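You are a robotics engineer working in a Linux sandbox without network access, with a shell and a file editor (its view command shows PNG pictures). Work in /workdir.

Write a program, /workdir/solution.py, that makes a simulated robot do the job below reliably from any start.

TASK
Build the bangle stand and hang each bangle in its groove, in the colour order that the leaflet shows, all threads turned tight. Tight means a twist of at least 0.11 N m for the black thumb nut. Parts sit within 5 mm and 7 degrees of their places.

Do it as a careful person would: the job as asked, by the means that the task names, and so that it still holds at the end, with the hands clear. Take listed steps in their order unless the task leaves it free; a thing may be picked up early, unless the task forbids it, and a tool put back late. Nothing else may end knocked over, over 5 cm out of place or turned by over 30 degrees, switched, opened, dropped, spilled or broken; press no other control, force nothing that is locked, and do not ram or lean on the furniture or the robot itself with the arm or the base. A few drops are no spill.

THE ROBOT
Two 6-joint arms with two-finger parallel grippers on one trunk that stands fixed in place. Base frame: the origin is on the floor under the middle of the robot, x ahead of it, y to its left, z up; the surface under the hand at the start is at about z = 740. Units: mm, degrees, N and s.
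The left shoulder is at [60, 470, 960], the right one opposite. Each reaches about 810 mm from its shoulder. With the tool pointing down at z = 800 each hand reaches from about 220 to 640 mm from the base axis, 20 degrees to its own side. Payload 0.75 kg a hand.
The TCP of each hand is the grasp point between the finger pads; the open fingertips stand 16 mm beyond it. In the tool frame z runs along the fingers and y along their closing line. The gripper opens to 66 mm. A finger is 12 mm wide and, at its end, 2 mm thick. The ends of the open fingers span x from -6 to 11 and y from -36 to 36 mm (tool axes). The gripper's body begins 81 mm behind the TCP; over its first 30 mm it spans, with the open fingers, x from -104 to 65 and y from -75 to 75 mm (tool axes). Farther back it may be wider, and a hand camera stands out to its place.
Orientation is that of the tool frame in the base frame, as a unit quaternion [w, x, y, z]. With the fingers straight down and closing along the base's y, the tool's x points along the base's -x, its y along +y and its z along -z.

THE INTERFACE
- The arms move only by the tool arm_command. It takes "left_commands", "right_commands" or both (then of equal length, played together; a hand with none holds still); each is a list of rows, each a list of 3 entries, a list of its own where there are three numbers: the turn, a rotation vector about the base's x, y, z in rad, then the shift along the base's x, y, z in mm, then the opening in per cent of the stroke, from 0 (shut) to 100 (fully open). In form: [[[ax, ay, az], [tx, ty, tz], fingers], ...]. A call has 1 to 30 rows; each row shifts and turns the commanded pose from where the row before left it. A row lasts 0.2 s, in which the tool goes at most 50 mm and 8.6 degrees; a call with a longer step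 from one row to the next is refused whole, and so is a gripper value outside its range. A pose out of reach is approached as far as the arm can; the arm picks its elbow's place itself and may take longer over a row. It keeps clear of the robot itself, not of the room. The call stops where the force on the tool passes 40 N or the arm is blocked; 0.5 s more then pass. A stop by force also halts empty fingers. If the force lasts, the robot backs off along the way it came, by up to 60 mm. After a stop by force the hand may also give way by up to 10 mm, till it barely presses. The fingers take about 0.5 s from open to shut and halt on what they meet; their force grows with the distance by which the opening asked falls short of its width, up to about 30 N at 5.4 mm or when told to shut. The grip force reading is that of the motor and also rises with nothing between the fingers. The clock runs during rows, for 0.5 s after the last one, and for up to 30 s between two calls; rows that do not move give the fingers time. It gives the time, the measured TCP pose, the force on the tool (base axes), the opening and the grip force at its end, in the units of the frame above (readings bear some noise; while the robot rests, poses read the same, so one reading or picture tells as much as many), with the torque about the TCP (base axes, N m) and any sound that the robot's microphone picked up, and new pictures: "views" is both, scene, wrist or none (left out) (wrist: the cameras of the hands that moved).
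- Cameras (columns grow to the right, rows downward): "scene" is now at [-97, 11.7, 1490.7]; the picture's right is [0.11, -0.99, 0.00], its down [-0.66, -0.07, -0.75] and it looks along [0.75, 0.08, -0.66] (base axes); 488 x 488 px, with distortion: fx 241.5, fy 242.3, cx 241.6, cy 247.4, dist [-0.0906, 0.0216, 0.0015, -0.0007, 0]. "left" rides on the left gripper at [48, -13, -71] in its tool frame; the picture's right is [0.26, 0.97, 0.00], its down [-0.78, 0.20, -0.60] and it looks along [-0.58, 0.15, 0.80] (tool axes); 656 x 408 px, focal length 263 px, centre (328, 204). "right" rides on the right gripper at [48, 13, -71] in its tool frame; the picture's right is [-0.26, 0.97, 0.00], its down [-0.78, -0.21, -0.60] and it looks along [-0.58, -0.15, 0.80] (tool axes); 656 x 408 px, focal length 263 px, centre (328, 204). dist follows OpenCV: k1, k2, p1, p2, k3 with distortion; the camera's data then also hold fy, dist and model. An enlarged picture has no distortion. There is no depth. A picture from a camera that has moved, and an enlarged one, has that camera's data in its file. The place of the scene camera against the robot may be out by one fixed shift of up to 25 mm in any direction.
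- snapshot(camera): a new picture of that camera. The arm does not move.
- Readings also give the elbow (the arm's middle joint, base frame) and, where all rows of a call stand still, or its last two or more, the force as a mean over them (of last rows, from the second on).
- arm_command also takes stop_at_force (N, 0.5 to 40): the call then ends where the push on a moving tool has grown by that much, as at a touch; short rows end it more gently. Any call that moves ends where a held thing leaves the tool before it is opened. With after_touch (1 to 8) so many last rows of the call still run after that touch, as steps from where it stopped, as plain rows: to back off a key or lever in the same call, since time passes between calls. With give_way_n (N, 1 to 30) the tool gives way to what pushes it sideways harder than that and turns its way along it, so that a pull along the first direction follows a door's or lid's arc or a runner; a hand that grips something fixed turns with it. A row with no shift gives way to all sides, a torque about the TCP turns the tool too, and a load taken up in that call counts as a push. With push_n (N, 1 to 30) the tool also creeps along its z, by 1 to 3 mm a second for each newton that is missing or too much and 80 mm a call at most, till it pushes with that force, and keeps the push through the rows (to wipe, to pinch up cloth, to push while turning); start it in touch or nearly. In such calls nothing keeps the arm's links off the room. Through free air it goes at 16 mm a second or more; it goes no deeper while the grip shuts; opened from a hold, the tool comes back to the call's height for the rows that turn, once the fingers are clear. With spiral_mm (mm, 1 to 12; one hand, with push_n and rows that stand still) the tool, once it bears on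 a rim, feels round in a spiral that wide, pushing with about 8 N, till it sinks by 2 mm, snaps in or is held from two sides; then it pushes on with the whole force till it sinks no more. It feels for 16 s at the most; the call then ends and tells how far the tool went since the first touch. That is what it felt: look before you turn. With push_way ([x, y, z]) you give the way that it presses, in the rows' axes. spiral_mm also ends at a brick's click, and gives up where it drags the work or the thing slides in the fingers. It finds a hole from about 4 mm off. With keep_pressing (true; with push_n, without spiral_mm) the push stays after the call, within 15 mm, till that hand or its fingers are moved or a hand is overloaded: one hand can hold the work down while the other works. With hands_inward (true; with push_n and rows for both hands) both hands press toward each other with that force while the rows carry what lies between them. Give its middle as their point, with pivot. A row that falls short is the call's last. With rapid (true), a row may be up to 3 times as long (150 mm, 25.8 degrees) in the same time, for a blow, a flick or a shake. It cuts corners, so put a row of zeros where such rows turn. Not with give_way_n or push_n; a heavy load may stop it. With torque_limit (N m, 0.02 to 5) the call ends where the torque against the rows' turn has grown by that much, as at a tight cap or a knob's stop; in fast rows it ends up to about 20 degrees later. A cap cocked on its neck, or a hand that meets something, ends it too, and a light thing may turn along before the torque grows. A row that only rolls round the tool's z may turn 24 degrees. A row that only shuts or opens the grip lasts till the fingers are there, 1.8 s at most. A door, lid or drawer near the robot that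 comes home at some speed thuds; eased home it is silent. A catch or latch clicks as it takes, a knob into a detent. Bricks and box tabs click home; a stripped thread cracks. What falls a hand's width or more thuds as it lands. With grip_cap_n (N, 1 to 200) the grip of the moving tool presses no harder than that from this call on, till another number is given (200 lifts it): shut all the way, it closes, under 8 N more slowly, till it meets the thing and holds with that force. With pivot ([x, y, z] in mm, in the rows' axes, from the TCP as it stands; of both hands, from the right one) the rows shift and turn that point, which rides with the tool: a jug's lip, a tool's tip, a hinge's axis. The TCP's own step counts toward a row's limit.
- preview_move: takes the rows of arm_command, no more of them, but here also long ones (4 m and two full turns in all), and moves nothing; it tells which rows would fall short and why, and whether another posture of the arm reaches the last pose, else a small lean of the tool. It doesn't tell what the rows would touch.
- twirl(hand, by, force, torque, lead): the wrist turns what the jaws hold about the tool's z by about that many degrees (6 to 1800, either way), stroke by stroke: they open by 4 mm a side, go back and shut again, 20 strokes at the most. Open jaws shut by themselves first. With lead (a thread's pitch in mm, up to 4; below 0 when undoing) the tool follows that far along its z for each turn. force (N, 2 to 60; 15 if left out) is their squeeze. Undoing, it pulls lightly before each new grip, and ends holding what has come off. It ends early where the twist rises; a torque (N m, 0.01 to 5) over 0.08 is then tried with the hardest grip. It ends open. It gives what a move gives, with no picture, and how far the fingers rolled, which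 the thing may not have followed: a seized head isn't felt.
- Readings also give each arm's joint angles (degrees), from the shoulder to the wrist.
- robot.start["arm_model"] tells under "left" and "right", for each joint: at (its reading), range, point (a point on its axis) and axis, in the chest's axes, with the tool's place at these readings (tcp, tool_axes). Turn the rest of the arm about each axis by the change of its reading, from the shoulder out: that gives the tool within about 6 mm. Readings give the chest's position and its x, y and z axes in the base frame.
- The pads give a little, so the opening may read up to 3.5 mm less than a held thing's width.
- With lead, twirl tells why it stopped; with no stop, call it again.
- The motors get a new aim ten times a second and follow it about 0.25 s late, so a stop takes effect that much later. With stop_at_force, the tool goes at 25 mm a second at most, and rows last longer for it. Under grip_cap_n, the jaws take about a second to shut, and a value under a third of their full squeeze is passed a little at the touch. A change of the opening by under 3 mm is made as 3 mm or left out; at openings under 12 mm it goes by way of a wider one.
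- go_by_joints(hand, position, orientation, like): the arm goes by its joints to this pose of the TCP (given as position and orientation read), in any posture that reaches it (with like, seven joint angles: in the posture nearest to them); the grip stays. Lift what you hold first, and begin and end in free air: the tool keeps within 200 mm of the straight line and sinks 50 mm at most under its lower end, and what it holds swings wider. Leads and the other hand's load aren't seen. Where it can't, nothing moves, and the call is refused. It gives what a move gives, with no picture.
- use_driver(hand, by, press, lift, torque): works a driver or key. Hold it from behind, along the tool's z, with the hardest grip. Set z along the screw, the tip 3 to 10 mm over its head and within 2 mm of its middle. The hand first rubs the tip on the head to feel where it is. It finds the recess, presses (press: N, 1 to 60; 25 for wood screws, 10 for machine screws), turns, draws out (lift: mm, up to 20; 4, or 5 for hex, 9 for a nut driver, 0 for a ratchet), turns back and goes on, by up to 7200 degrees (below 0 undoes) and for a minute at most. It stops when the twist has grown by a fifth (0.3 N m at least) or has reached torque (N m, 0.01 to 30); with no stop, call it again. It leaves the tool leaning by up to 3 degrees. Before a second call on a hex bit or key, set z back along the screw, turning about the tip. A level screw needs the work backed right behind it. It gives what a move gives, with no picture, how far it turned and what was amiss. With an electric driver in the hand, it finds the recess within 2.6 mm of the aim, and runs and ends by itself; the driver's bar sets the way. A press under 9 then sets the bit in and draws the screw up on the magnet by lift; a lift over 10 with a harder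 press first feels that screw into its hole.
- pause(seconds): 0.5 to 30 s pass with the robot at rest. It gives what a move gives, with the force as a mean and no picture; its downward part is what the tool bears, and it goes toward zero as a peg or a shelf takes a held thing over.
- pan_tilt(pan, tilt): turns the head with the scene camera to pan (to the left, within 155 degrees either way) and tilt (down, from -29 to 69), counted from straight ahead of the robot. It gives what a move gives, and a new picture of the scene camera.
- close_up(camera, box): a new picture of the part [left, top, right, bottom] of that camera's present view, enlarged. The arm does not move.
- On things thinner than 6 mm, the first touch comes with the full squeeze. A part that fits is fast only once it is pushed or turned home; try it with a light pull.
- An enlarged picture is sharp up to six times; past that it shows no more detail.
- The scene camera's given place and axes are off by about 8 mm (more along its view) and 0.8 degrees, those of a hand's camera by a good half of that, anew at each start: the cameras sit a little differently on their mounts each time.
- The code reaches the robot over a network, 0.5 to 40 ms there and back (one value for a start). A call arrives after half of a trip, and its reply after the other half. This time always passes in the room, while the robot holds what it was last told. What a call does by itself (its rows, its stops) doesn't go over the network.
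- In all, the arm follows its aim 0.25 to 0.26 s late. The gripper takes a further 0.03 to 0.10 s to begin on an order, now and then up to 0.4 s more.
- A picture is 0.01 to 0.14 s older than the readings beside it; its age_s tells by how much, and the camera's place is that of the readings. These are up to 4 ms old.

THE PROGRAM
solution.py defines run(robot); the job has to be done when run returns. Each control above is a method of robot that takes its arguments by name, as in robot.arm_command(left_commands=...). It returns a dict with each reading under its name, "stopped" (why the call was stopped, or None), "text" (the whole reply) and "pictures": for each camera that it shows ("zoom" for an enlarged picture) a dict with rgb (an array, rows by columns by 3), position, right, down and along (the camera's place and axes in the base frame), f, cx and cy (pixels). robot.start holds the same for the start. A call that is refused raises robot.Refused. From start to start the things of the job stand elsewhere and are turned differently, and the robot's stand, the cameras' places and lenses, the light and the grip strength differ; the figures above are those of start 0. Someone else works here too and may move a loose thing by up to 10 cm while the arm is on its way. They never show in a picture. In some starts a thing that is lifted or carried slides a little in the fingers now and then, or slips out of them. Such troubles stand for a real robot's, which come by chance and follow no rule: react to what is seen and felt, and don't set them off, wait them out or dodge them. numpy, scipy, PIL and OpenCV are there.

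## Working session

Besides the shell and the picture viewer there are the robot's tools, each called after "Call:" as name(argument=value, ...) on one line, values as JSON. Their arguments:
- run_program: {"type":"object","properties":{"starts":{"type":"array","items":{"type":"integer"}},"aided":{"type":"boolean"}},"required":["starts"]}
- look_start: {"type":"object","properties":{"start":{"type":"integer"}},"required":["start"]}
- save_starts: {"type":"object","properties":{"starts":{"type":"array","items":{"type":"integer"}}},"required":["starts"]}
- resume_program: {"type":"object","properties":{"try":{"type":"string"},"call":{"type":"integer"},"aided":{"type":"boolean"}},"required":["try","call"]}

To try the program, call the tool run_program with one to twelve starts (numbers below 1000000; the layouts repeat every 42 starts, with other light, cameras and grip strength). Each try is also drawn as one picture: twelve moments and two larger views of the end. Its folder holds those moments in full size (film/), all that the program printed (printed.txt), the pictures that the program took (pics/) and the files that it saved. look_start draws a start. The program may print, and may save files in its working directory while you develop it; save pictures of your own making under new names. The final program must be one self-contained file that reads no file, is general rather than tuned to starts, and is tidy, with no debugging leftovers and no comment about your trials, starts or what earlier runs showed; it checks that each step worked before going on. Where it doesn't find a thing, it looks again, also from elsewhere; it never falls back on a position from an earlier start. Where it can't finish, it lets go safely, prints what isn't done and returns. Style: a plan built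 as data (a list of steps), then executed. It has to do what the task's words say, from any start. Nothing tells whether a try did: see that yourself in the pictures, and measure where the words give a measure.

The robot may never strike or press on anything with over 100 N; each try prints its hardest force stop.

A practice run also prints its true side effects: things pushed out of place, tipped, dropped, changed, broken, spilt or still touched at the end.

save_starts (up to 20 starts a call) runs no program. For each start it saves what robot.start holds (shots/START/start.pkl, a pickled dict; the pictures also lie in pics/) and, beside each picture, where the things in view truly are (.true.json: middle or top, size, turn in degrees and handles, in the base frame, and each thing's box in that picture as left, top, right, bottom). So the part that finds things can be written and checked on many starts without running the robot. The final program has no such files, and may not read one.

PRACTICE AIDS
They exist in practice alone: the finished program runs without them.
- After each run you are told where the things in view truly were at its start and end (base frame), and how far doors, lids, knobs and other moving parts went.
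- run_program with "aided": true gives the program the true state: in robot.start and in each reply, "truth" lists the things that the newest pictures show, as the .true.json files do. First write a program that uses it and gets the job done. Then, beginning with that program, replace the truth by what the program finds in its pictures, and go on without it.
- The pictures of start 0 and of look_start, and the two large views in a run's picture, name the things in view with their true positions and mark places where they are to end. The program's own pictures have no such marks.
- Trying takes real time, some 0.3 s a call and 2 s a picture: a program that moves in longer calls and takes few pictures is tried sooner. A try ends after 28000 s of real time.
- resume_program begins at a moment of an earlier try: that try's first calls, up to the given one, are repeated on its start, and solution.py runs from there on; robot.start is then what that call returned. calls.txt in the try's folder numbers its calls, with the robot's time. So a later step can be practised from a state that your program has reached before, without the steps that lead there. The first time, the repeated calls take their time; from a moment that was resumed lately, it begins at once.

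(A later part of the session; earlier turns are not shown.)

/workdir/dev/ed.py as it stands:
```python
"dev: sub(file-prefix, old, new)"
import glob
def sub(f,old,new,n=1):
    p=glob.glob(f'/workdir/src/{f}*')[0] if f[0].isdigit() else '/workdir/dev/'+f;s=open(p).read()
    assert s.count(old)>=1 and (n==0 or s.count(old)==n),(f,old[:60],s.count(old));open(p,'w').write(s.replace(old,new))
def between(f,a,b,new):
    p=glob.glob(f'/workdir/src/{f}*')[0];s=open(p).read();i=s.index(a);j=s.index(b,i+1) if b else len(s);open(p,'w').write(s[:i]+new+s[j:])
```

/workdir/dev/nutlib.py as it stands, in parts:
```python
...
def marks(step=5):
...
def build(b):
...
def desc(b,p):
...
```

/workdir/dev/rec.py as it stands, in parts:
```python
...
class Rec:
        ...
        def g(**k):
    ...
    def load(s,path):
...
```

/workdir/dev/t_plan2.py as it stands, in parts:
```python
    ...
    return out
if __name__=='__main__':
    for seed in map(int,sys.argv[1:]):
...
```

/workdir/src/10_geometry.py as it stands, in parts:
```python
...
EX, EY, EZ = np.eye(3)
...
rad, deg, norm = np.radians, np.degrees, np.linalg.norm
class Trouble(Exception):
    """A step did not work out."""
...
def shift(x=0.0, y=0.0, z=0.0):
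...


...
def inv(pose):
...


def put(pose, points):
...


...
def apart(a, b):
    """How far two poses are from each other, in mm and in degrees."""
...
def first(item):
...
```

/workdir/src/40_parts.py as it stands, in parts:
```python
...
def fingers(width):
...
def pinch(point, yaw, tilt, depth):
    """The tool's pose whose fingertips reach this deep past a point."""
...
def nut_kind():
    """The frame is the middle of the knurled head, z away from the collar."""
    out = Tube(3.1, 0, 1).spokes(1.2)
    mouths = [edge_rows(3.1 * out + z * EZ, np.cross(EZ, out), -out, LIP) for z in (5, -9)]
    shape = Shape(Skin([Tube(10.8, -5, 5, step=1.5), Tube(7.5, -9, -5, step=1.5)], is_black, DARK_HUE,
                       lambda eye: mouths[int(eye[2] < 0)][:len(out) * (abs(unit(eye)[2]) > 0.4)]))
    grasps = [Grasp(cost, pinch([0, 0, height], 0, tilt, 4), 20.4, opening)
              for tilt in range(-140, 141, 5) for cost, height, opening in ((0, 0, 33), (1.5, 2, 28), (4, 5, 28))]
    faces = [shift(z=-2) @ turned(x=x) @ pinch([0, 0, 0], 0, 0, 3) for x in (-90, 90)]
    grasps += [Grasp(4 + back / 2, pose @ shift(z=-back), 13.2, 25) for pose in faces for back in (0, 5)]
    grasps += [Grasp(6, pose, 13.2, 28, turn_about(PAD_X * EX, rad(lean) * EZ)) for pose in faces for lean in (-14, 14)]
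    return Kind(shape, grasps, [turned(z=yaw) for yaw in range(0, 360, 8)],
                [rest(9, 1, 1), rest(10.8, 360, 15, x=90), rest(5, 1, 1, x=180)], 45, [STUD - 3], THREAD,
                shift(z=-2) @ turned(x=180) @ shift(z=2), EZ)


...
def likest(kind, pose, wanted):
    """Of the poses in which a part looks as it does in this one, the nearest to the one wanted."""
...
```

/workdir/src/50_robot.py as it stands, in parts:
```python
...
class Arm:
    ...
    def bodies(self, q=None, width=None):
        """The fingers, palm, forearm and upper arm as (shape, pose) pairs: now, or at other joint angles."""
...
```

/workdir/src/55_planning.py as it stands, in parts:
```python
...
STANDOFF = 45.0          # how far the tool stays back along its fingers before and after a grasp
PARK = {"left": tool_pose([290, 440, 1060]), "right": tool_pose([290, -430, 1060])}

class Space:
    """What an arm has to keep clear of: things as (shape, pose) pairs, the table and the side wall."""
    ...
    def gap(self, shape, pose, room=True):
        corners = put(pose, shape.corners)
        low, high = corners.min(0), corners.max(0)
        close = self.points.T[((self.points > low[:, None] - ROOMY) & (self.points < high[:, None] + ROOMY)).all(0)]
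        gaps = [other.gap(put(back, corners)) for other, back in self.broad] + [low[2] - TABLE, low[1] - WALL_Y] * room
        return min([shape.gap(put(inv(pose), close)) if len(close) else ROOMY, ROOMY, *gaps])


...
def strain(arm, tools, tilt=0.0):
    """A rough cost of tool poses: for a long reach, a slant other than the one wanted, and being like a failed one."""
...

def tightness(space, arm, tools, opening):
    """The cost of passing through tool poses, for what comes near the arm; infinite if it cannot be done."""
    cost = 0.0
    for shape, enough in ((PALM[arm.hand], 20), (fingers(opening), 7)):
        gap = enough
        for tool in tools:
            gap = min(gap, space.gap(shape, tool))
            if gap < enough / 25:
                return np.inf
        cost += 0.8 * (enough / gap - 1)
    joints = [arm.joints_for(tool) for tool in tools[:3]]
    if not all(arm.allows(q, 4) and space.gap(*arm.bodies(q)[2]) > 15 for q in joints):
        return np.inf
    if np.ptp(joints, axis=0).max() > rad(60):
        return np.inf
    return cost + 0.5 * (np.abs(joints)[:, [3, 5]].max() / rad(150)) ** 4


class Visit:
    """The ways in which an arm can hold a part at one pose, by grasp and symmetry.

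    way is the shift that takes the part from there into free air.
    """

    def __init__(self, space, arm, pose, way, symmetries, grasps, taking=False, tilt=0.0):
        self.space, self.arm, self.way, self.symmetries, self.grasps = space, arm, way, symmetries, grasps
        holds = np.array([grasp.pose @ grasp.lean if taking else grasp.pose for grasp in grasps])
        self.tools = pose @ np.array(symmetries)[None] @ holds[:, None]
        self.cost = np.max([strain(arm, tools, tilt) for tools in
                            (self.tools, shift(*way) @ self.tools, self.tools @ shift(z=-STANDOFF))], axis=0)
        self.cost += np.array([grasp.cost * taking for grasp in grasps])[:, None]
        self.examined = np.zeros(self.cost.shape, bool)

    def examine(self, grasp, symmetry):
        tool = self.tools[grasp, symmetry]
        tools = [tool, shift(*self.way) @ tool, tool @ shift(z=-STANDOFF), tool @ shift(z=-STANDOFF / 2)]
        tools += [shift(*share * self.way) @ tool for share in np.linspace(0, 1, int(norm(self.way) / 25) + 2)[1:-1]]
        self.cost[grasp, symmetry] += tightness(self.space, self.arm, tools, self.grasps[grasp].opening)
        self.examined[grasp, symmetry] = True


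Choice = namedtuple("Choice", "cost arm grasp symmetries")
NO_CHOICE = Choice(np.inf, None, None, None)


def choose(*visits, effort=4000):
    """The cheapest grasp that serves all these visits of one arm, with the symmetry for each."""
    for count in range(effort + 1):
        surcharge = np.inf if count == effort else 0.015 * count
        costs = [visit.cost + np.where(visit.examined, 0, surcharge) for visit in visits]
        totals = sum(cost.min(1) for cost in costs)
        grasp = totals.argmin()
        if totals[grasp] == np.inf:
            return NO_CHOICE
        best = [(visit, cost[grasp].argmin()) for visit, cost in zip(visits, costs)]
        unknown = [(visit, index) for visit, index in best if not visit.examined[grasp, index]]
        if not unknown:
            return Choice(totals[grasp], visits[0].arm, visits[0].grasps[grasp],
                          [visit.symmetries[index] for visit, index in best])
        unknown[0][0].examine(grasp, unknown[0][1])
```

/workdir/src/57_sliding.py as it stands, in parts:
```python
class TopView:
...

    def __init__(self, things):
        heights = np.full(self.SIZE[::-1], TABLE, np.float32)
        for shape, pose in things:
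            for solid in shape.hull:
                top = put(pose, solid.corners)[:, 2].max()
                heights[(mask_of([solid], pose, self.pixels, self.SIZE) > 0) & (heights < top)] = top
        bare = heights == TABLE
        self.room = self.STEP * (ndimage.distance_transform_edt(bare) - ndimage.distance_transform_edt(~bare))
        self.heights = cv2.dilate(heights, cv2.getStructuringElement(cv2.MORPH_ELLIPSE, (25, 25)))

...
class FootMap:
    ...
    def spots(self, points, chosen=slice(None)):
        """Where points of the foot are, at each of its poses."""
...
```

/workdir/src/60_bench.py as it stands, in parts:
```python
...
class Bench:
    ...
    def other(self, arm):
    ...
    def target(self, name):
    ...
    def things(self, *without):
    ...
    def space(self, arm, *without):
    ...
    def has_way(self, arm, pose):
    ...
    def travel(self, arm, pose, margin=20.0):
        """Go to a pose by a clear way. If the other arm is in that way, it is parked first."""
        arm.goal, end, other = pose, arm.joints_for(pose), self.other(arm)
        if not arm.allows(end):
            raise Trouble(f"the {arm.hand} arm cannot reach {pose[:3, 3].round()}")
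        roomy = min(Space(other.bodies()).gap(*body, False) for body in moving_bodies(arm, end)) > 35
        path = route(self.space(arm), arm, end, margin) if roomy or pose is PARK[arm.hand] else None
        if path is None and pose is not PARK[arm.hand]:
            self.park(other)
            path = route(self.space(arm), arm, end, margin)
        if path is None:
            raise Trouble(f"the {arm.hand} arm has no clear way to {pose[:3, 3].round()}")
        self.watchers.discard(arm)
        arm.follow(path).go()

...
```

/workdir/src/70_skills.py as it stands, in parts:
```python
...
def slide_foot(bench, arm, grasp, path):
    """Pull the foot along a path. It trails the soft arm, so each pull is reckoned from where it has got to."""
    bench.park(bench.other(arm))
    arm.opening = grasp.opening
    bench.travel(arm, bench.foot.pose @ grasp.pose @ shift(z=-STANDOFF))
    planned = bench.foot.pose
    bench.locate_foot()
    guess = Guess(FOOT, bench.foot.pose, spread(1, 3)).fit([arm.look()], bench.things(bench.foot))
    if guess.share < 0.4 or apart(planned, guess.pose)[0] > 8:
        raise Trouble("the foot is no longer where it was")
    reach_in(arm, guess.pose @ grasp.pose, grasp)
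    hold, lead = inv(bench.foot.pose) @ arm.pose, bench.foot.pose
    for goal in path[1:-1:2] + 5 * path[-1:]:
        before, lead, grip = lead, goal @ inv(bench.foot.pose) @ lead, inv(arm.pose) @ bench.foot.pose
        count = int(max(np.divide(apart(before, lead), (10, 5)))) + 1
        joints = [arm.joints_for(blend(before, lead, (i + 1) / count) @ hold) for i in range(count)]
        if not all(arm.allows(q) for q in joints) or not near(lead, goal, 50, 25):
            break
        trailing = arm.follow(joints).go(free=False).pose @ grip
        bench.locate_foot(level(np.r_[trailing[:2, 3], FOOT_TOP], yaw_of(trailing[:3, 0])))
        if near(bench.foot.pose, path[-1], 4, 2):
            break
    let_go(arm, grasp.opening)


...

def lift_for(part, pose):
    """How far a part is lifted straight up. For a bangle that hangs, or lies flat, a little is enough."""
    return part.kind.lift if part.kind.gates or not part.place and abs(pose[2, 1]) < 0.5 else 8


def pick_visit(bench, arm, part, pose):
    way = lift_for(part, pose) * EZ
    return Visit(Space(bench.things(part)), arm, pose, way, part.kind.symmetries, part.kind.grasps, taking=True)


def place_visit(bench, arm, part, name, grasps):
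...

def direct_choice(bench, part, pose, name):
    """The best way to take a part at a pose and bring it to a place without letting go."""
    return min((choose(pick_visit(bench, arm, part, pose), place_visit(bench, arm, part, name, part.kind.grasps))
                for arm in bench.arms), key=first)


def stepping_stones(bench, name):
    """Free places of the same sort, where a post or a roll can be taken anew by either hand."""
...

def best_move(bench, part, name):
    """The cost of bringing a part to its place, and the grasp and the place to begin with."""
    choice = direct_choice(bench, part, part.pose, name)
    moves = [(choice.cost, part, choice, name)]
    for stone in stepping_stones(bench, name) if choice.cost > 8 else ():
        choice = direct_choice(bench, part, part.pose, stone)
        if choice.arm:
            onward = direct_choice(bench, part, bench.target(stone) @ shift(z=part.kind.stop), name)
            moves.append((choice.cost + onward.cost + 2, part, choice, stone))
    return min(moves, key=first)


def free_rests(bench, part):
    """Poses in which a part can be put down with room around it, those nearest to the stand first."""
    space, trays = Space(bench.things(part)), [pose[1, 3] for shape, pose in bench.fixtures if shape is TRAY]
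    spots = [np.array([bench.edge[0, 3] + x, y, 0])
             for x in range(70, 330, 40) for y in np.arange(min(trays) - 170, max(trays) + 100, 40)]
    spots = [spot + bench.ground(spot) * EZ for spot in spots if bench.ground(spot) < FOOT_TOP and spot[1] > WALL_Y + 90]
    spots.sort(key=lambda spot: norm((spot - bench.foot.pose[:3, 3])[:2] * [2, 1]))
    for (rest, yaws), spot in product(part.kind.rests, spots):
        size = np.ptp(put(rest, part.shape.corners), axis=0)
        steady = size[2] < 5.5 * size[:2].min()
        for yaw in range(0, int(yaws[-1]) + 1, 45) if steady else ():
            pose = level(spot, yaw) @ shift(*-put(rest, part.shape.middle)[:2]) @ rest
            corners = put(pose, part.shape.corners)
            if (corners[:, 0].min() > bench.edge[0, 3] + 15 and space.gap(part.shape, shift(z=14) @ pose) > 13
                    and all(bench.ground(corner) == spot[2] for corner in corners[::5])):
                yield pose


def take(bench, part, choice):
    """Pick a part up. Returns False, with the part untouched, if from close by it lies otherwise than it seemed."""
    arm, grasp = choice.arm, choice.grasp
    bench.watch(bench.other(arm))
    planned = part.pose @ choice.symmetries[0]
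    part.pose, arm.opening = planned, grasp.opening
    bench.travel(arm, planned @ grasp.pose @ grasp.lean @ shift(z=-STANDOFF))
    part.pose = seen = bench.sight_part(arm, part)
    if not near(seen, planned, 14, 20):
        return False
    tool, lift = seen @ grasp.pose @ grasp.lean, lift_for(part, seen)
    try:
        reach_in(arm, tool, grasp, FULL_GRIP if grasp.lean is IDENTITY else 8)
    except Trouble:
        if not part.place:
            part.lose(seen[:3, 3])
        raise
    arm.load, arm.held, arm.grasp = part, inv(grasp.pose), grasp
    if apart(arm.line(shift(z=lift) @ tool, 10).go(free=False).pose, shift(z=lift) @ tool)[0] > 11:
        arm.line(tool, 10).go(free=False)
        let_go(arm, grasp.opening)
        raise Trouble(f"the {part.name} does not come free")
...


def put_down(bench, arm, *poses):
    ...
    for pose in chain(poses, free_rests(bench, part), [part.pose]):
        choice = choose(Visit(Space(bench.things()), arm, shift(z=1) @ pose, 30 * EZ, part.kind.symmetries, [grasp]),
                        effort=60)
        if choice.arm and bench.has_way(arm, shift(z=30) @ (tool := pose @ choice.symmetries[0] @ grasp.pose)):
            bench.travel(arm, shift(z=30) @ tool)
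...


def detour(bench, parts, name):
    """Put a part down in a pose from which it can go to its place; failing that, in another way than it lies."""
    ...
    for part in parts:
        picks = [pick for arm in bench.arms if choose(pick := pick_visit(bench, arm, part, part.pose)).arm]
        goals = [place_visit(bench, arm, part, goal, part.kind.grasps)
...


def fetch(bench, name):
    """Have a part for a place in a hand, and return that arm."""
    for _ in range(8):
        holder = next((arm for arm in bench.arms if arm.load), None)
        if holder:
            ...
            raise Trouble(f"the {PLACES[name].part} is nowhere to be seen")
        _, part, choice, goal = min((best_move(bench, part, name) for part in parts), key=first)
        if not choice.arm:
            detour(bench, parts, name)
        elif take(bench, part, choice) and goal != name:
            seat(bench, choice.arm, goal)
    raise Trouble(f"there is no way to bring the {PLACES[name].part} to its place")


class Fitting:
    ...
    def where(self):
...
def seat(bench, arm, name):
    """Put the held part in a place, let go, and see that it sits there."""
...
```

```bash
cd /workdir; cp -r src /tmp/src_042; cat > /tmp/e1.py <<'EOF'
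from ed import *
sub('55','''    def __init__(self, things):
        self.points = np.vstack([put(pose, shape.points) for shape, pose in things]).T.copy()
        self.broad = [(shape, inv(pose)) for shape, pose in things if shape.radius > 130]

    def gap(self, shape, pose, room=True):''','''    def __init__(self, things, room=True):
        self.points = np.vstack([put(pose, shape.points) for shape, pose in things]).T.copy()
        self.broad, self.room = [(shape, inv(pose)) for shape, pose in things if shape.radius > 130], room

    def gap(self, shape, pose):''')
sub('55','''        gaps = [other.gap(put(back, corners)) for other, back in self.broad] + [low[2] - TABLE, low[1] - WALL_Y] * room
''','''        gaps = [other.gap(put(back, corners)) for other, back in self.broad]
        gaps += [low[2] - TABLE, low[1] - WALL_Y] * self.room
''')
sub('60','min(Space(other.bodies()).gap(*body, False) for','min(Space(other.bodies(), room=False).gap(*body) for')
between('55','def tightness','    joints = [arm','''def nearness(space, arm, tools, opening):
    """The cost of passing through tool poses, for what comes near the hand; infinite if it touches."""
    cost = 0.0
    for shape, enough in ((PALM[arm.hand], 20), (fingers(opening), 7)):
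        gap = enough
        for tool in tools:
            gap = min(gap, space.gap(shape, tool))
            if gap < enough / 25:
                return np.inf
        cost += 0.8 * (enough / gap - 1)
    return cost


def tightness(space, arm, tools, opening):
    """The cost of passing through tool poses, for the hand and the arm; infinite if it cannot be done."""
    cost = nearness(space, arm, tools, opening)
    if cost == np.inf:
        return cost
''')
between('55','class Visit','Choice = ','''class Visit:
    """The ways in which an arm can hold a part at one pose, by grasp and symmetry.

    way is the shift that takes the part from there into free air. movable are parts that may be set aside first.
    """

    def __init__(self, space, arm, pose, way, symmetries, grasps, taking=False, tilt=0.0, movable=()):
        self.space, self.arm, self.way, self.symmetries, self.grasps = space, arm, way, symmetries, grasps
        self.movable, self.blockers = {part: Space([(part.shape, part.pose)], room=False) for part in movable}, {}
        holds = np.array([grasp.pose @ grasp.lean if taking else grasp.pose for grasp in grasps])
        self.tools = pose @ np.array(symmetries)[None] @ holds[:, None]
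        self.cost = np.max([strain(arm, tools, tilt) for tools in
                            (self.tools, shift(*way) @ self.tools, self.tools @ shift(z=-STANDOFF))], axis=0)
        self.cost += np.array([grasp.cost * taking for grasp in grasps])[:, None]
        self.examined = np.zeros(self.cost.shape, bool)

    def examine(self, *option):
        tool, opening = self.tools[option], self.grasps[option[0]].opening
        tools = [tool, shift(*self.way) @ tool, tool @ shift(z=-STANDOFF), tool @ shift(z=-STANDOFF / 2)]
        tools += [shift(*share * self.way) @ tool for share in np.linspace(0, 1, int(norm(self.way) / 25) + 2)[1:-1]]
        self.cost[option] += tightness(self.space, self.arm, tools, opening)
        self.examined[option] = True
        if self.cost[option] < np.inf:
            costs = {part: nearness(space, self.arm, tools, opening) for part, space in self.movable.items()}
            self.blockers[option] = [part for part, cost in costs.items() if cost > TOO_NEAR]
            self.cost[option] += SETTING_ASIDE * len(self.blockers[option])
            self.cost[option] += max([0] + [cost for cost in costs.values() if cost <= TOO_NEAR])


''')
sub('55','''Choice = namedtuple("Choice", "cost arm grasp symmetries")
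NO_CHOICE = Choice(np.inf, None, None, None)''','''Choice = namedtuple("Choice", "cost arm grasp symmetries blockers")
NO_CHOICE = Choice(np.inf, None, None, None, None)''')
sub('55','''                          [visit.symmetries[index] for visit, index in best])''','''                          [visit.symmetries[index] for visit, index in best], visits[0].blockers[grasp, best[0][1]])''')
sub('55','''PARK = {''','''TOO_NEAR, SETTING_ASIDE = 3.3, 6.0      # the cost from which a part counts as in the way, and that of moving it
PARK = {''')
sub('70','''def pick_visit(bench, arm, part, pose):
    way = lift_for(part, pose) * EZ
    return Visit(Space(bench.things(part)), arm, pose, way, part.kind.symmetries, part.kind.grasps, taking=True)
''','''def pick_visit(bench, arm, part, pose, may_clear=False):
    """The ways to take a part. Loose bangles near it may be cleared away first."""
    movable = [other for other in bench.parts if may_clear and other is not part and other.name.endswith("bangle")
               and other.pose is not None and not other.place and apart(other.pose, pose)[0] < 230]
    return Visit(Space(bench.things(part, *movable)), arm, pose, lift_for(part, pose) * EZ,
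                 part.kind.symmetries, part.kind.grasps, taking=True, movable=movable)
''')
sub('70','''    return min((choose(pick_visit(bench, arm, part, pose), place_visit(bench, arm, part, name, part.kind.grasps))
                for arm in bench.arms), key=first)''','''    return min((choose(pick_visit(bench, arm, part, pose, True), place_visit(bench, arm, part, name, part.kind.grasps))
                for arm in bench.arms), key=first)''')
sub('70','choose(pick := pick_visit(bench, arm, part, part.pose)).arm]','choose(pick := pick_visit(bench, arm, part, part.pose, True)).arm]')
sub('40','''    grasps = [Grasp(cost, pinch([0, 0, height], 0, tilt, 4), 20.4, opening)
              for tilt in range(-140, 141, 5) for cost, height, opening in ((0, 0, 33), (1.5, 2, 28), (4, 5, 28))]
''','''    holds = (0, 0, 33), (1.5, 2, 28), (4, 5, 28), (1.5, -2, 28), (4, -5, 28)
    grasps = [Grasp(cost, pinch([0, 0, height], 0, tilt, 4), 20.4, opening) for tilt in range(-175, 181, 5)
              for cost, height, opening in holds if height * np.cos(rad(tilt)) > -0.4 * abs(height) - 0.1]
''')
EOF
/tmp/py /tmp/e1.py; cat /tmp/py; sed -n 1,133p src/10_geometry.py | grep -n "^def \|^[A-Z]" | tr '\n' ' '
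```

```text
#!/bin/bash
cd /workdir/dev; OMP_NUM_THREADS=1 OPENBLAS_NUM_THREADS=1 PYTHONPATH=/workdir/dev:$PYTHONPATH exec python "$@"
17:EX, EY, EZ = np.eye(3) 18:IDENTITY = np.eye(4) 30:def rot(vector): 34:def rotvec(matrix): 38:def frame(turn=None, place=None): 47:def spin(axis, angle): 56:def shift(x=0.0, y=0.0, z=0.0): 60:def turned(x=0.0, y=0.0, z=0.0): 64:def level(place, yaw=0.0): 68:def tool_pose(place, yaw=0.0, tilt=0.0): 73:def inv(pose): 77:def put(pose, points): 81:def unit(vectors): 86:def yaw_of(vector): 90:def heading(yaw): 94:def wrap(angle): 98:def angle_between(a, b): 102:def turn_about(point, vector): 107:def twist(motion, point): 112:def apart(a, b): 117:def near(a, b, distance, angle): 121:def blend(a, b, share): 125:def spread(turn, move, axes=IDENTITY): 132:def first(item): 
```

```bash
cd /workdir; cat > /tmp/e2.py <<'EOF'
from ed import *
sub('70','''    """Pick a part up. Returns False, with the part untouched, if from close by it lies otherwise than it seemed."""
    arm, grasp = choice.arm, choice.grasp
''','''    """Pick a part up. Returns False if others had to be cleared away first, or if it lies otherwise than it seemed."""
    arm, grasp = choice.arm, choice.grasp
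    if choice.blockers:
        set_aside(bench, choice.blockers[0], part)
        return False
''')
between('70','def detour','def fetch','''def transfer(bench, part, picks, pose, limit):
    """The best way, if there is one under a limit of cost, to take a part and put it down at a pose."""
    space, kind = Space(bench.things(part)), part.kind
    choice = min((choose(pick, Visit(space, pick.arm, shift(z=1) @ pose, 30 * EZ, kind.symmetries, kind.grasps), effort=100)
                  for pick in picks), key=first)
    if choice.cost < limit and bench.has_way(choice.arm, shift(z=30) @ pose @ choice.symmetries[1] @ choice.grasp.pose):
        return choice
    return NO_CHOICE


def set_aside(bench, part, wanted):
    """Put a part down near where it is, but well away from the stand and from the part that is wanted."""
    def cost(pose):
        distance, angle = apart(likest(part.kind, pose, part.pose), part.pose)
        return distance + angle + 3 * sum(max(0, 230 - apart(pose, other.pose)[0]) for other in (bench.foot, wanted))

    picks = [pick_visit(bench, arm, part, part.pose) for arm in bench.arms]
    for number, pose in enumerate(sorted(free_rests(bench, part), key=cost)[:60]):
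        choice = transfer(bench, part, picks, pose, 5 + number)
        if choice.arm:
            return take(bench, part, choice) and put_down(bench, choice.arm, pose)
    raise Trouble(f"the {part.name} is in the way of the {wanted.name}")


def detour(bench, parts, name):
    """Put a part down in a pose from which it can go to its place; failing that, in another way than it lies."""
    best, tried = (np.inf,), 0
    for part in parts:
        picks = [pick for arm in bench.arms if choose(pick := pick_visit(bench, arm, part, part.pose, True)).arm]
        goals = [place_visit(bench, arm, part, goal, part.kind.grasps)
                 for goal in [name] + stepping_stones(bench, name) for arm in bench.arms]
        for pose in free_rests(bench, part) if picks else ():
            choice = transfer(bench, part, picks, pose, best[0])
            if choice.arm:
                again = {arm: pick_visit(bench, arm, part, pose) for arm in bench.arms}
                onward = min(choose(again[goal.arm], goal, effort=150).cost for goal in goals)
                changed = apart(likest(part.kind, pose, part.pose), part.pose)[1] > 40
                best = min(best, (choice.cost + min(onward, 50 if changed else 100), part, choice, pose), key=first)
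            tried += best[0] < 50
            if best[0] < 9 or tried > 25:
                break
    if best[0] == np.inf:
        raise Trouble(f"the {parts[0].name} cannot be taken where it lies")
    _, part, choice, pose = best
    if take(bench, part, choice):
        put_down(bench, choice.arm, pose)


''')
sub('70','''    for _ in range(8):
        holder =''','''    for _ in range(12):
        holder =''')
EOF
/tmp/py /tmp/e2.py; cat > dev/t_nut3.py <<'EOF'
"planning only: the nut steps on real surveys"
from nutlib import *
import lib
hist=[]
def take(b,part,ch):
    if ch.blockers:
        hist.append(f'<{len(ch.blockers)}>');set_aside(b,ch.blockers[0],part);return False
    hist.append(f'{ch.arm.hand[0]}{ch.cost:.0f}'+(str(desc(b,part)).replace(' ','').replace("'",'') if part.name=='nut' else part.name[:3]));ch.arm.load=part;return True
def put_down(b,a,p):
    a.load.pose=p;hist.append('>%d,%d'%tuple(p[:2,3]));a.load=None
lib.take=take;lib.put_down=put_down
def go(b):
    for name in('top nut','middle nut','low nut'):
        try: a=fetch(b,name)
        except Trouble as e: hist.append('XXXX '+str(e));return
        a.load.pose,a.load.place=b.target(name),name;a.load=None;hist.append('|')
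if __name__=='__main__':
  M=marks();lays=list(M)[int(sys.argv[1])::2] if len(sys.argv)==2 else map(int,sys.argv[2:])
  for lay in lays:
    b=build(M[lay]);hist.clear();t=time.time();b.seek=lambda p:None
    go(b);print(lay,f'{time.time()-t:.0f}s',' '.join(hist),flush=True)
EOF
(/tmp/py t_nut3.py 0 > /tmp/a0.txt 2>&1 &) ; /tmp/py t_nut3.py 1 > /tmp/a1.txt 2>&1; sleep 20; cat /tmp/a0.txt /tmp/a1.txt
```

```text
27 3s l3(82,497,R-167) | r3(108,11,U) | r3(150,38,U) |
11 11s r7(94,-124,U) | <1> r0bla >466,-402 r6(69,45,U) | <1> r1bla >666,-202 <1> r1yel >666,-242 r7(-49,-125,R139) |
6 4s r4(-107,-127,R-88) | r8(-68,122,U) | <1> r0red >539,-434 r5(145,-12,U) |
3 14s r9(97,3,U) | r3(96,45,U) | r11(164,-10,D) >351,-369 r4(-127,-134,R-43) |
41 3s r8(142,7,R-6) | r4(116,-137,U) | r2(83,99,U) |
23 3s r5(131,123,R-84) | r3(82,44,U) | r9(54,121,R173) |
21 19s <2> r0pur >426,-390 <1> r0gre >386,-350 r29(78,21,U) | r6(162,-97,U) | r3(148,29,R0) >346,-68 r8(-142,143,R93) |
13 4s r7(113,58,U) | r20(120,120,R-60) | r22(149,-33,R-6) |
38 3s r3(86,107,U) | r1(148,-99,U) | r20(149,21,R1) |
36 6s r4(102,101,U) | r3(66,-107,U) | r4(161,26,U) |
34 7s r5(68,-105,U) | r3(151,60,U) | r1(66,-62,U) |
32 3s r3(128,119,U) | r2(96,3,U) | r0(70,98,U) |
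9 38s <1> r0blu >475,-407 r9(115,122,U) | r3(-8,135,U) | <2> r1pur >595,-127 <1> r3gre >595,-87 r14(6,-56,R-88) >393,-127 r5(-109,147,R-178) |
4 4s r9(95,88,U) | r8(24,124,U) | r8(135,-25,U) |
15 11s r5(101,106,U) | r3(92,47,U) | r3(65,-62,U) |
10 3s r4(96,87,U) | r1(95,44,U) | r9(142,-9,R0) |
5 3s r6(123,11,U) | r3(-8,-150,U) | r1(70,45,U) |
1 4s r10(68,-121,U) | r2(97,48,U) | r3(40,119,U) |
24 22s r3(82,29,U) | r4(162,145,U) | r5(147,84,R1) >526,-195 r7(34,150,R0) |
22 23s <3> r0pur >439,-432 <2> r0red >519,-432 <1> r0gre >519,-392 r19(67,2,U) | r11(143,50,R1) >599,-270 r8(60,-8,R89) | r3(142,-33,R0) >401,-110 r9(-136,152,R44) |
18 2s r1(122,81,U) | r1(71,-129,U) | r1(73,90,U) |
39 3s r5(122,88,U) | r2(141,-94,U) | r1(185,5,U) |
37 21s r8(94,88,U) | r6(66,-55,U) | r5(144,90,R3) >328,-323 r4(-155,-77,R-95) |
35 9s r20(141,-116,U) | r12(145,29,U) | <1> r0blu >555,-391 r6(71,76,U) |
33 6s r6(96,45,U) | r3(85,7,U) | <1> r0ora >400,-422 r12(-88,119,R-65) |
0 41s r7(96,3,U) | r2(135,100,U) | r16(30,116,D) >504,-184 r15(90,16,D) >503,-142 r8(95,57,R126) |
8 4s r8(-20,-130,U) | r5(75,101,U) | r8(135,84,U) |
```

```bash
cd /workdir; cat > /tmp/e3.py <<'EOF'
from ed import *
between('70','def detour','def fetch','''def best_detour(bench, part, name, limit):
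    """The cheapest way to put a part down in a pose from which it can go to its place; failing that, in another pose."""
    best, tried = Move(limit, part, NO_CHOICE, None), 0
    picks = [pick for arm in bench.arms if choose(pick := pick_visit(bench, arm, part, part.pose, True)).arm]
    goals = [place_visit(bench, arm, part, goal, part.kind.grasps)
             for goal in [name] + stepping_stones(bench, name) for arm in bench.arms]
    for pose in free_rests(bench, part) if picks else ():
        choice = transfer(bench, part, picks, pose, best.cost - DETOUR)
        if choice.arm:
            again = {arm: pick_visit(bench, arm, part, pose) for arm in bench.arms}
            onward = min(choose(again[goal.arm], goal, effort=150).cost for goal in goals)
            changed = apart(likest(part.kind, pose, part.pose), part.pose)[1] > 40
            cost = choice.cost + DETOUR + min(onward, 50 if changed else 100)
            best = min(best, Move(cost, part, choice, pose), key=first)
        tried += best.cost < 50
        if best.cost < DETOUR + 9 or tried > 25:
            break
    return best


''')
sub('70','''        _, part, choice, goal = min((best_move(bench, part, name) for part in parts), key=first)
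        if not choice.arm:
            detour(bench, parts, name)
        elif take(bench, part, choice) and goal != name:
            seat(bench, choice.arm, goal)
''','''        move = min((best_move(bench, part, name) for part in parts), key=first)
        for part in parts:
            if move.cost > DETOUR + 9:
                move = min(move, best_detour(bench, part, name, move.cost), key=first)
        if not move.choice.arm:
            raise Trouble(f"the {PLACES[name].part} cannot be taken where it lies")
        if take(bench, move.part, move.choice):
            if not isinstance(move.goal, str):
                put_down(bench, move.choice.arm, move.goal)
            elif move.goal != name:
                seat(bench, move.choice.arm, move.goal)
''')
between('70','def best_move','def free_rests','''def best_move(bench, part, name):
    """The best way to bring a part to its place: at once, or by way of another place of its sort."""
    choice = direct_choice(bench, part, part.pose, name)
    moves = [Move(choice.cost, part, choice, name)]
    for stone in stepping_stones(bench, name) if choice.cost > 8 else ():
        choice = direct_choice(bench, part, part.pose, stone)
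        if choice.arm:
            onward = direct_choice(bench, part, bench.target(stone) @ shift(z=part.kind.stop), name)
            moves.append(Move(choice.cost + onward.cost + 2, part, choice, stone))
    return min(moves, key=first)


''')
sub('70','''def lift_for(''','''# A move takes a part and brings it to a goal: the name of a place, or a pose on the table, from where it goes on.
Move = namedtuple("Move", "cost part choice goal")
DETOUR = 5.0     # the cost of putting a part down on its way


def lift_for(''')
sub('t_nut3.py','''hist.append('|')
''','''hist.append('|')
    for name,pl in PLACES.items():
        if 'bangle' in name:
            p=next(p for p in b.parts if p.name==name);m=best_move(b,p,name)
            if m.cost>8: hist.append(f'{name[:3]}:{m.cost:.0f}')
            p.pose,p.place=b.target(name),name
''')
EOF
/tmp/py /tmp/e3.py; (/tmp/py t_nut3.py 0 > /tmp/a0.txt 2>&1 &) ; /tmp/py t_nut3.py 1 > /tmp/a1.txt 2>&1; sleep 30; cat /tmp/a0.txt /tmp/a1.txt
```

```text
27 3s l3(82,497,R-167) | r3(108,11,U) | r3(150,38,U) |
11 11s r7(94,-124,U) | <1> r0bla >466,-402 r6(69,45,U) | <1> r1bla >666,-202 <1> r1yel >666,-242 r7(-49,-125,R139) |
6 4s r4(-107,-127,R-88) | r8(-68,122,U) | <1> r0red >539,-434 r5(145,-12,U) |
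3 13s r9(97,3,U) | r3(96,45,U) | r11(164,-10,D) >351,-369 r4(-127,-134,R-43) |
41 5s r8(142,7,R-6) | r4(116,-137,U) | r2(83,99,U) |
23 3s r5(131,123,R-84) | r3(82,44,U) | r9(54,121,R173) |
21 24s r3(162,-97,U) >346,-70 l2(-142,141,U) | r7(78,21,U) | r3(148,29,R0) >346,-68 r8(-142,143,R93) |
13 10s r7(113,58,U) | r20(120,120,R-60) | r22(149,-33,R-6) |
38 4s r3(86,107,U) | r1(148,-99,U) | r20(149,21,R1) |
36 6s r4(102,101,U) | r3(66,-107,U) | r4(161,26,U) |
34 7s r5(68,-105,U) | r3(151,60,U) | r1(66,-62,U) |
32 9s r3(128,119,U) | r2(96,3,U) | r0(70,98,U) | ora:inf red:inf
9 37s r1(-8,135,U) >395,-127 r6(-107,147,U) | r6(115,122,U) | <2> r1pur >595,-127 <1> r3gre >595,-87 r14(6,-56,R-88) >393,-127 r5(-109,147,R-178) |
4 5s r9(95,88,U) | r8(24,124,U) | r8(135,-25,U) |
15 11s r5(101,106,U) | r3(92,47,U) | r3(65,-62,U) |
10 4s r4(96,87,U) | r1(95,44,U) | r9(142,-9,R0) |
5 4s r6(123,11,U) | r3(-8,-150,U) | r1(70,45,U) |
1 5s r10(68,-121,U) | r2(97,48,U) | r3(40,119,U) |
24 21s r3(82,29,U) | r4(162,145,U) | r5(147,84,R1) >526,-195 r7(34,150,R0) |
22 57s <3> r0pur >439,-432 <2> r0red >519,-432 <1> r0gre >519,-392 r19(67,2,U) | r11(143,50,R1) >599,-270 r8(60,-8,R89) | r3(142,-33,R0) >401,-110 r9(-136,152,R44) |
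18 3s r1(122,81,U) | r1(71,-129,U) | r1(73,90,U) |
39 6s r5(122,88,U) | r2(141,-94,U) | r1(185,5,U) |
37 23s r8(94,88,U) | r6(66,-55,U) | r5(144,90,R3) >328,-323 r4(-155,-77,R-95) |
35 16s r20(141,-116,U) | r12(145,29,U) | <1> r0blu >555,-391 r6(71,76,U) |
33 9s r6(96,45,U) | r3(85,7,U) | <1> r0ora >400,-422 r12(-88,119,R-65) |
0 43s r7(96,3,U) | r2(135,100,U) | r16(30,116,D) >504,-184 r15(90,16,D) >503,-142 r8(95,57,R126) | ora:inf red:inf
8 10s r8(-20,-130,U) | r5(75,101,U) | r8(135,84,U) | ora:inf red:inf
```

```bash
cd /workdir; cat > /tmp/e4.py <<'EOF'
from ed import *
sub('70','for (rest, yaws), spot in product(part.kind.rests, spots):','for spot, (rest, yaws) in product(spots, part.kind.rests):')
sub('70','if best.cost < DETOUR + 9 or tried > 25:','if best.cost < DETOUR + 7 + tried / 30 or tried > 200:')
EOF
/tmp/py /tmp/e4.py; (/tmp/py t_nut3.py 0 11 21 13 38 35 33 > /tmp/a0.txt 2>&1 &) ; /tmp/py t_nut3.py 1 22 24 37 3 0 > /tmp/a1.txt 2>&1; sleep 30; cat /tmp/a0.txt /tmp/a1.txt
```

```text
11 11s r7(94,-124,U) | <1> r0bla >466,-402 r6(69,45,U) | <1> r1bla >666,-202 <1> r1yel >666,-242 r7(-49,-125,R139) |
21 33s r3(162,-97,U) >346,-70 l2(-142,141,U) | r7(78,21,U) | r3(148,29,R0) >346,-68 r8(-142,143,R93) |
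13 36s r7(113,58,U) | r6(149,-33,R-6) >301,-136 r5(-144,149,R-90) | r20(120,120,R-60) |
38 17s r3(86,107,U) | r1(148,-99,U) | r3(149,21,R1) >521,-117 r6(37,190,R-42) |
35 21s r20(141,-116,U) | r12(145,29,U) | <1> r0blu >555,-391 r6(71,76,U) |
33 18s r6(96,45,U) | r3(85,7,U) | <1> r0ora >400,-422 r12(-88,119,R-65) |
22 115s <3> r0pur >439,-432 <2> r0red >519,-432 <1> r0gre >519,-392 r7(67,2,U) >398,-113 r5(-139,149,R-135) | r10(143,50,R1) >599,-350 r7(59,-88,R89) | r3(142,-33,R0) >401,-110 r9(-136,152,R44) |
24 28s r3(82,29,U) | r4(162,145,U) | r3(147,84,R1) >565,-196 r8(74,149,R-44) |
37 22s r8(94,88,U) | r6(66,-55,U) | r5(144,90,R3) >328,-323 r4(-155,-77,R-95) |
3 19s r9(97,3,U) | r3(96,45,U) | r10(164,-10,D) >351,-409 r4(-125,-174,R-43) |
0 45s r7(96,3,U) | r2(135,100,U) | r16(30,116,D) >504,-184 r15(90,16,D) >503,-182 r5(89,17,R126) | ora:inf red:inf
```

```bash
cd /workdir; cat > /tmp/d.py <<'EOF'
from nutlib import *
M=marks()
for lay,k,name in((22,2,'top nut'),(11,0,'low nut')):
    b=build(M[lay]);p=[p for p in b.parts if p.name=='nut'][k];print(desc(b,p))
    pk=pick_visit(b,b.arms[1],p,p.pose,True);c=choose(pk);print('pick',c.cost,c.blockers,pk.examined.sum())
    m=best_move(b,p,name);print('direct',m.cost,m.choice.blockers)
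    out=[]
    goals=[place_visit(b,a,p,name,p.kind.grasps) for a in b.arms]
    for i,pose in enumerate(islice(free_rests(b,p),200)):
        if i%10 in(0,1):
            ch=transfer(b,p,[pk],pose,99);on=min(choose(pick_visit(b,g.arm,p,pose),g,effort=150).cost for g in goals)
            out.append('%d,%d:%.0f+%.0f'%(*pose[:2,3],ch.cost,on))
    print(' '.join(out))
EOF
/tmp/py /tmp/d.py
```

```text
(67, 2, 'U')
pick 3.0316327127516733 [] 148
direct 36.992799343445334 [<lib.Part object at 0x7f288263b050>, <lib.Part object at 0x7f288263b1d0>, <lib.Part object at 0x7f288263b250>]
519,-112:inf+inf 521,-113:inf+inf 441,129:inf+5 439,130:inf+4 561,-70:inf+inf 558,-70:inf+inf 398,89:inf+5 397,88:inf+inf 558,-110:inf+inf 557,-111:inf+inf 481,209:inf+4 479,210:inf+3 401,126:inf+inf 401,127:inf+inf 521,206:inf+7 521,207:inf+7 441,206:inf+7 441,207:inf+4 401,166:inf+6 401,167:inf+7 601,-33:inf+inf 601,-32:inf+inf 481,246:inf+4 481,247:inf+4 601,-73:inf+inf 601,-72:inf+inf 521,246:inf+6 521,247:inf+6 561,206:inf+9 561,207:inf+8 441,246:inf+4 441,247:inf+4 401,206:inf+6 401,207:inf+4 601,-113:inf+inf 601,-112:inf+inf 601,126:inf+inf 601,127:inf+inf 481,286:inf+4 481,287:inf+4
(-49, -125, 'R139')
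pick 1.2396976760444538 [] 66
direct 12.44251891451632 [<lib.Part object at 0x7f28839a82d0>]
426,157:inf+3 426,155:inf+inf 466,157:inf+3 466,155:inf+inf 426,-162:inf+1 426,-164:2+5 506,157:inf+3 506,155:inf+inf 548,-2:inf+inf 544,-2:inf+inf 427,-203:2+inf 428,-202:2+5 547,-83:inf+inf 548,-82:inf+inf 468,237:inf+6 467,239:inf+6 548,-122:7+inf 547,-120:5+inf 427,-240:2+5 426,-240:2+5 547,159:inf+9 546,159:inf+6 507,239:inf+6 506,239:inf+5 467,279:inf+5 466,279:inf+5 587,0:inf+inf 586,0:inf+inf 587,39:inf+inf 586,39:inf+7 587,-40:inf+inf 586,-40:inf+inf 424,-282:1+4 425,-283:2+5 585,76:inf+inf 586,77:inf+inf 585,-83:inf+inf 586,-82:inf+inf 505,276:inf+5 506,277:inf+inf
```

```bash
cd /workdir; cat > /tmp/e5.py <<'EOF'
from ed import *
between('55','def choose','        best = [(visit','''def choose(*visits, effort=4000, limit=np.inf):
    """The cheapest grasp that serves all these visits of one arm, with the symmetry for each."""
    for count in range(effort + 1):
        surcharge = np.inf if count == effort else 0.015 * count
        costs = [visit.cost + np.where(visit.examined, 0, surcharge) for visit in visits]
        totals = sum(cost.min(1) for cost in costs)
        grasp = totals.argmin()
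        if totals[grasp] >= limit:
            return NO_CHOICE
''')
sub('70','''    space, kind = Space(bench.things(part)), part.kind
    choice = min((choose(pick, Visit(space, pick.arm, shift(z=1) @ pose, 30 * EZ, kind.symmetries, kind.grasps), effort=100)
                  for pick in picks), key=first)
    if choice.cost < limit and bench''','''    rests = [rest_visit(bench, pick.arm, part, pose, part.kind.grasps) for pick in picks]
    choice = min((choose(pick, rest, effort=100, limit=limit) for pick, rest in zip(picks, rests)), key=first)
    if choice.arm and bench''')
sub('70','''def direct_choice(''','''def rest_visit(bench, arm, part, pose, grasps):
    return Visit(Space(bench.things(part)), arm, shift(z=1) @ pose, 30 * EZ, part.kind.symmetries, grasps)


def direct_choice(''')
sub('70','''        choice = choose(Visit(Space(bench.things()), arm, shift(z=1) @ pose, 30 * EZ, part.kind.symmetries, [grasp]),
                        effort=60)
''','''        choice = choose(rest_visit(bench, arm, part, pose, [grasp]), effort=60)
''')
sub('70','''            best = min(best, Move(cost, part, choice, pose), key=first)
        tried += best.cost < 50
        if best.cost < DETOUR + 7 + tried / 30 or tried > 200:
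            break
''','''            best = min(best, Move(cost, part, choice, pose), key=first)
            tried += best.cost < 50
        if best.cost < DETOUR + 7 + tried / 8 or tried > 60:
            break
''')
sub('70','''    spots.sort(key=lambda spot: norm((spot - bench.foot.pose[:3, 3])[:2] * [2, 1]))
''','''    spots.sort(key=lambda spot: norm((spot - bench.foot.pose[:3, 3])[:2] * [2, 1]) + 0.7 * norm(spot - part.pose[:3, 3]))
''')
sub('70','those nearest to the stand first','those on its way to the stand first')
EOF
/tmp/py /tmp/e5.py; (/tmp/py t_nut3.py 0 11 21 13 38 35 33 > /tmp/a0.txt 2>&1 &) ; /tmp/py t_nut3.py 1 22 24 37 3 0 > /tmp/a1.txt 2>&1; sleep 30; cat /tmp/a0.txt /tmp/a1.txt
```

```text
11 10s r7(94,-124,U) | <1> r0bla >466,-402 r6(69,45,U) | <1> r1bla >666,-202 <1> r1yel >666,-242 r7(-49,-125,R139) |
21 21s r2(148,29,R0) >426,-348 r6(-45,-131,R93) | r6(162,-97,U) | r3(78,21,U) |
13 33s r7(113,58,U) | r3(149,-33,R-6) >541,-216 r4(94,67,R-90) | r9(120,120,R-60) >541,-256 r4(93,27,R-90) |
38 8s r3(86,107,U) | r1(148,-99,U) | r1(149,21,R1) >521,-156 r7(40,152,R2) |
35 40s r20(141,-116,U) | r12(145,29,U) | <1> r0blu >555,-391 r6(71,76,U) |
33 21s r6(96,45,U) | r3(85,7,U) | <1> r0ora >400,-422 r12(-88,119,R-65) |
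22 39s r3(142,-33,R0) >521,-430 r5(-19,-168,R44) | <1> r0red >439,-432 r7(67,2,U) | r10(143,50,R1) >561,-430 r6(20,-168,R44) |
24 18s r3(82,29,U) | r4(162,145,U) | r3(147,84,R1) >565,-276 r6(75,69,R-44) |
37 27s r8(94,88,U) | r6(66,-55,U) | r4(144,90,R3) >330,-281 r5(-149,-35,R-5) |
3 26s r9(97,3,U) | r3(96,45,U) | r10(164,-10,D) >351,-409 r4(-125,-174,R-43) |
0 51s r7(96,3,U) | r2(135,100,U) | r16(30,116,D) >504,-184 r22(90,16,D) >423,-385 r4(-21,-170,R-144) | ora:inf red:inf
```

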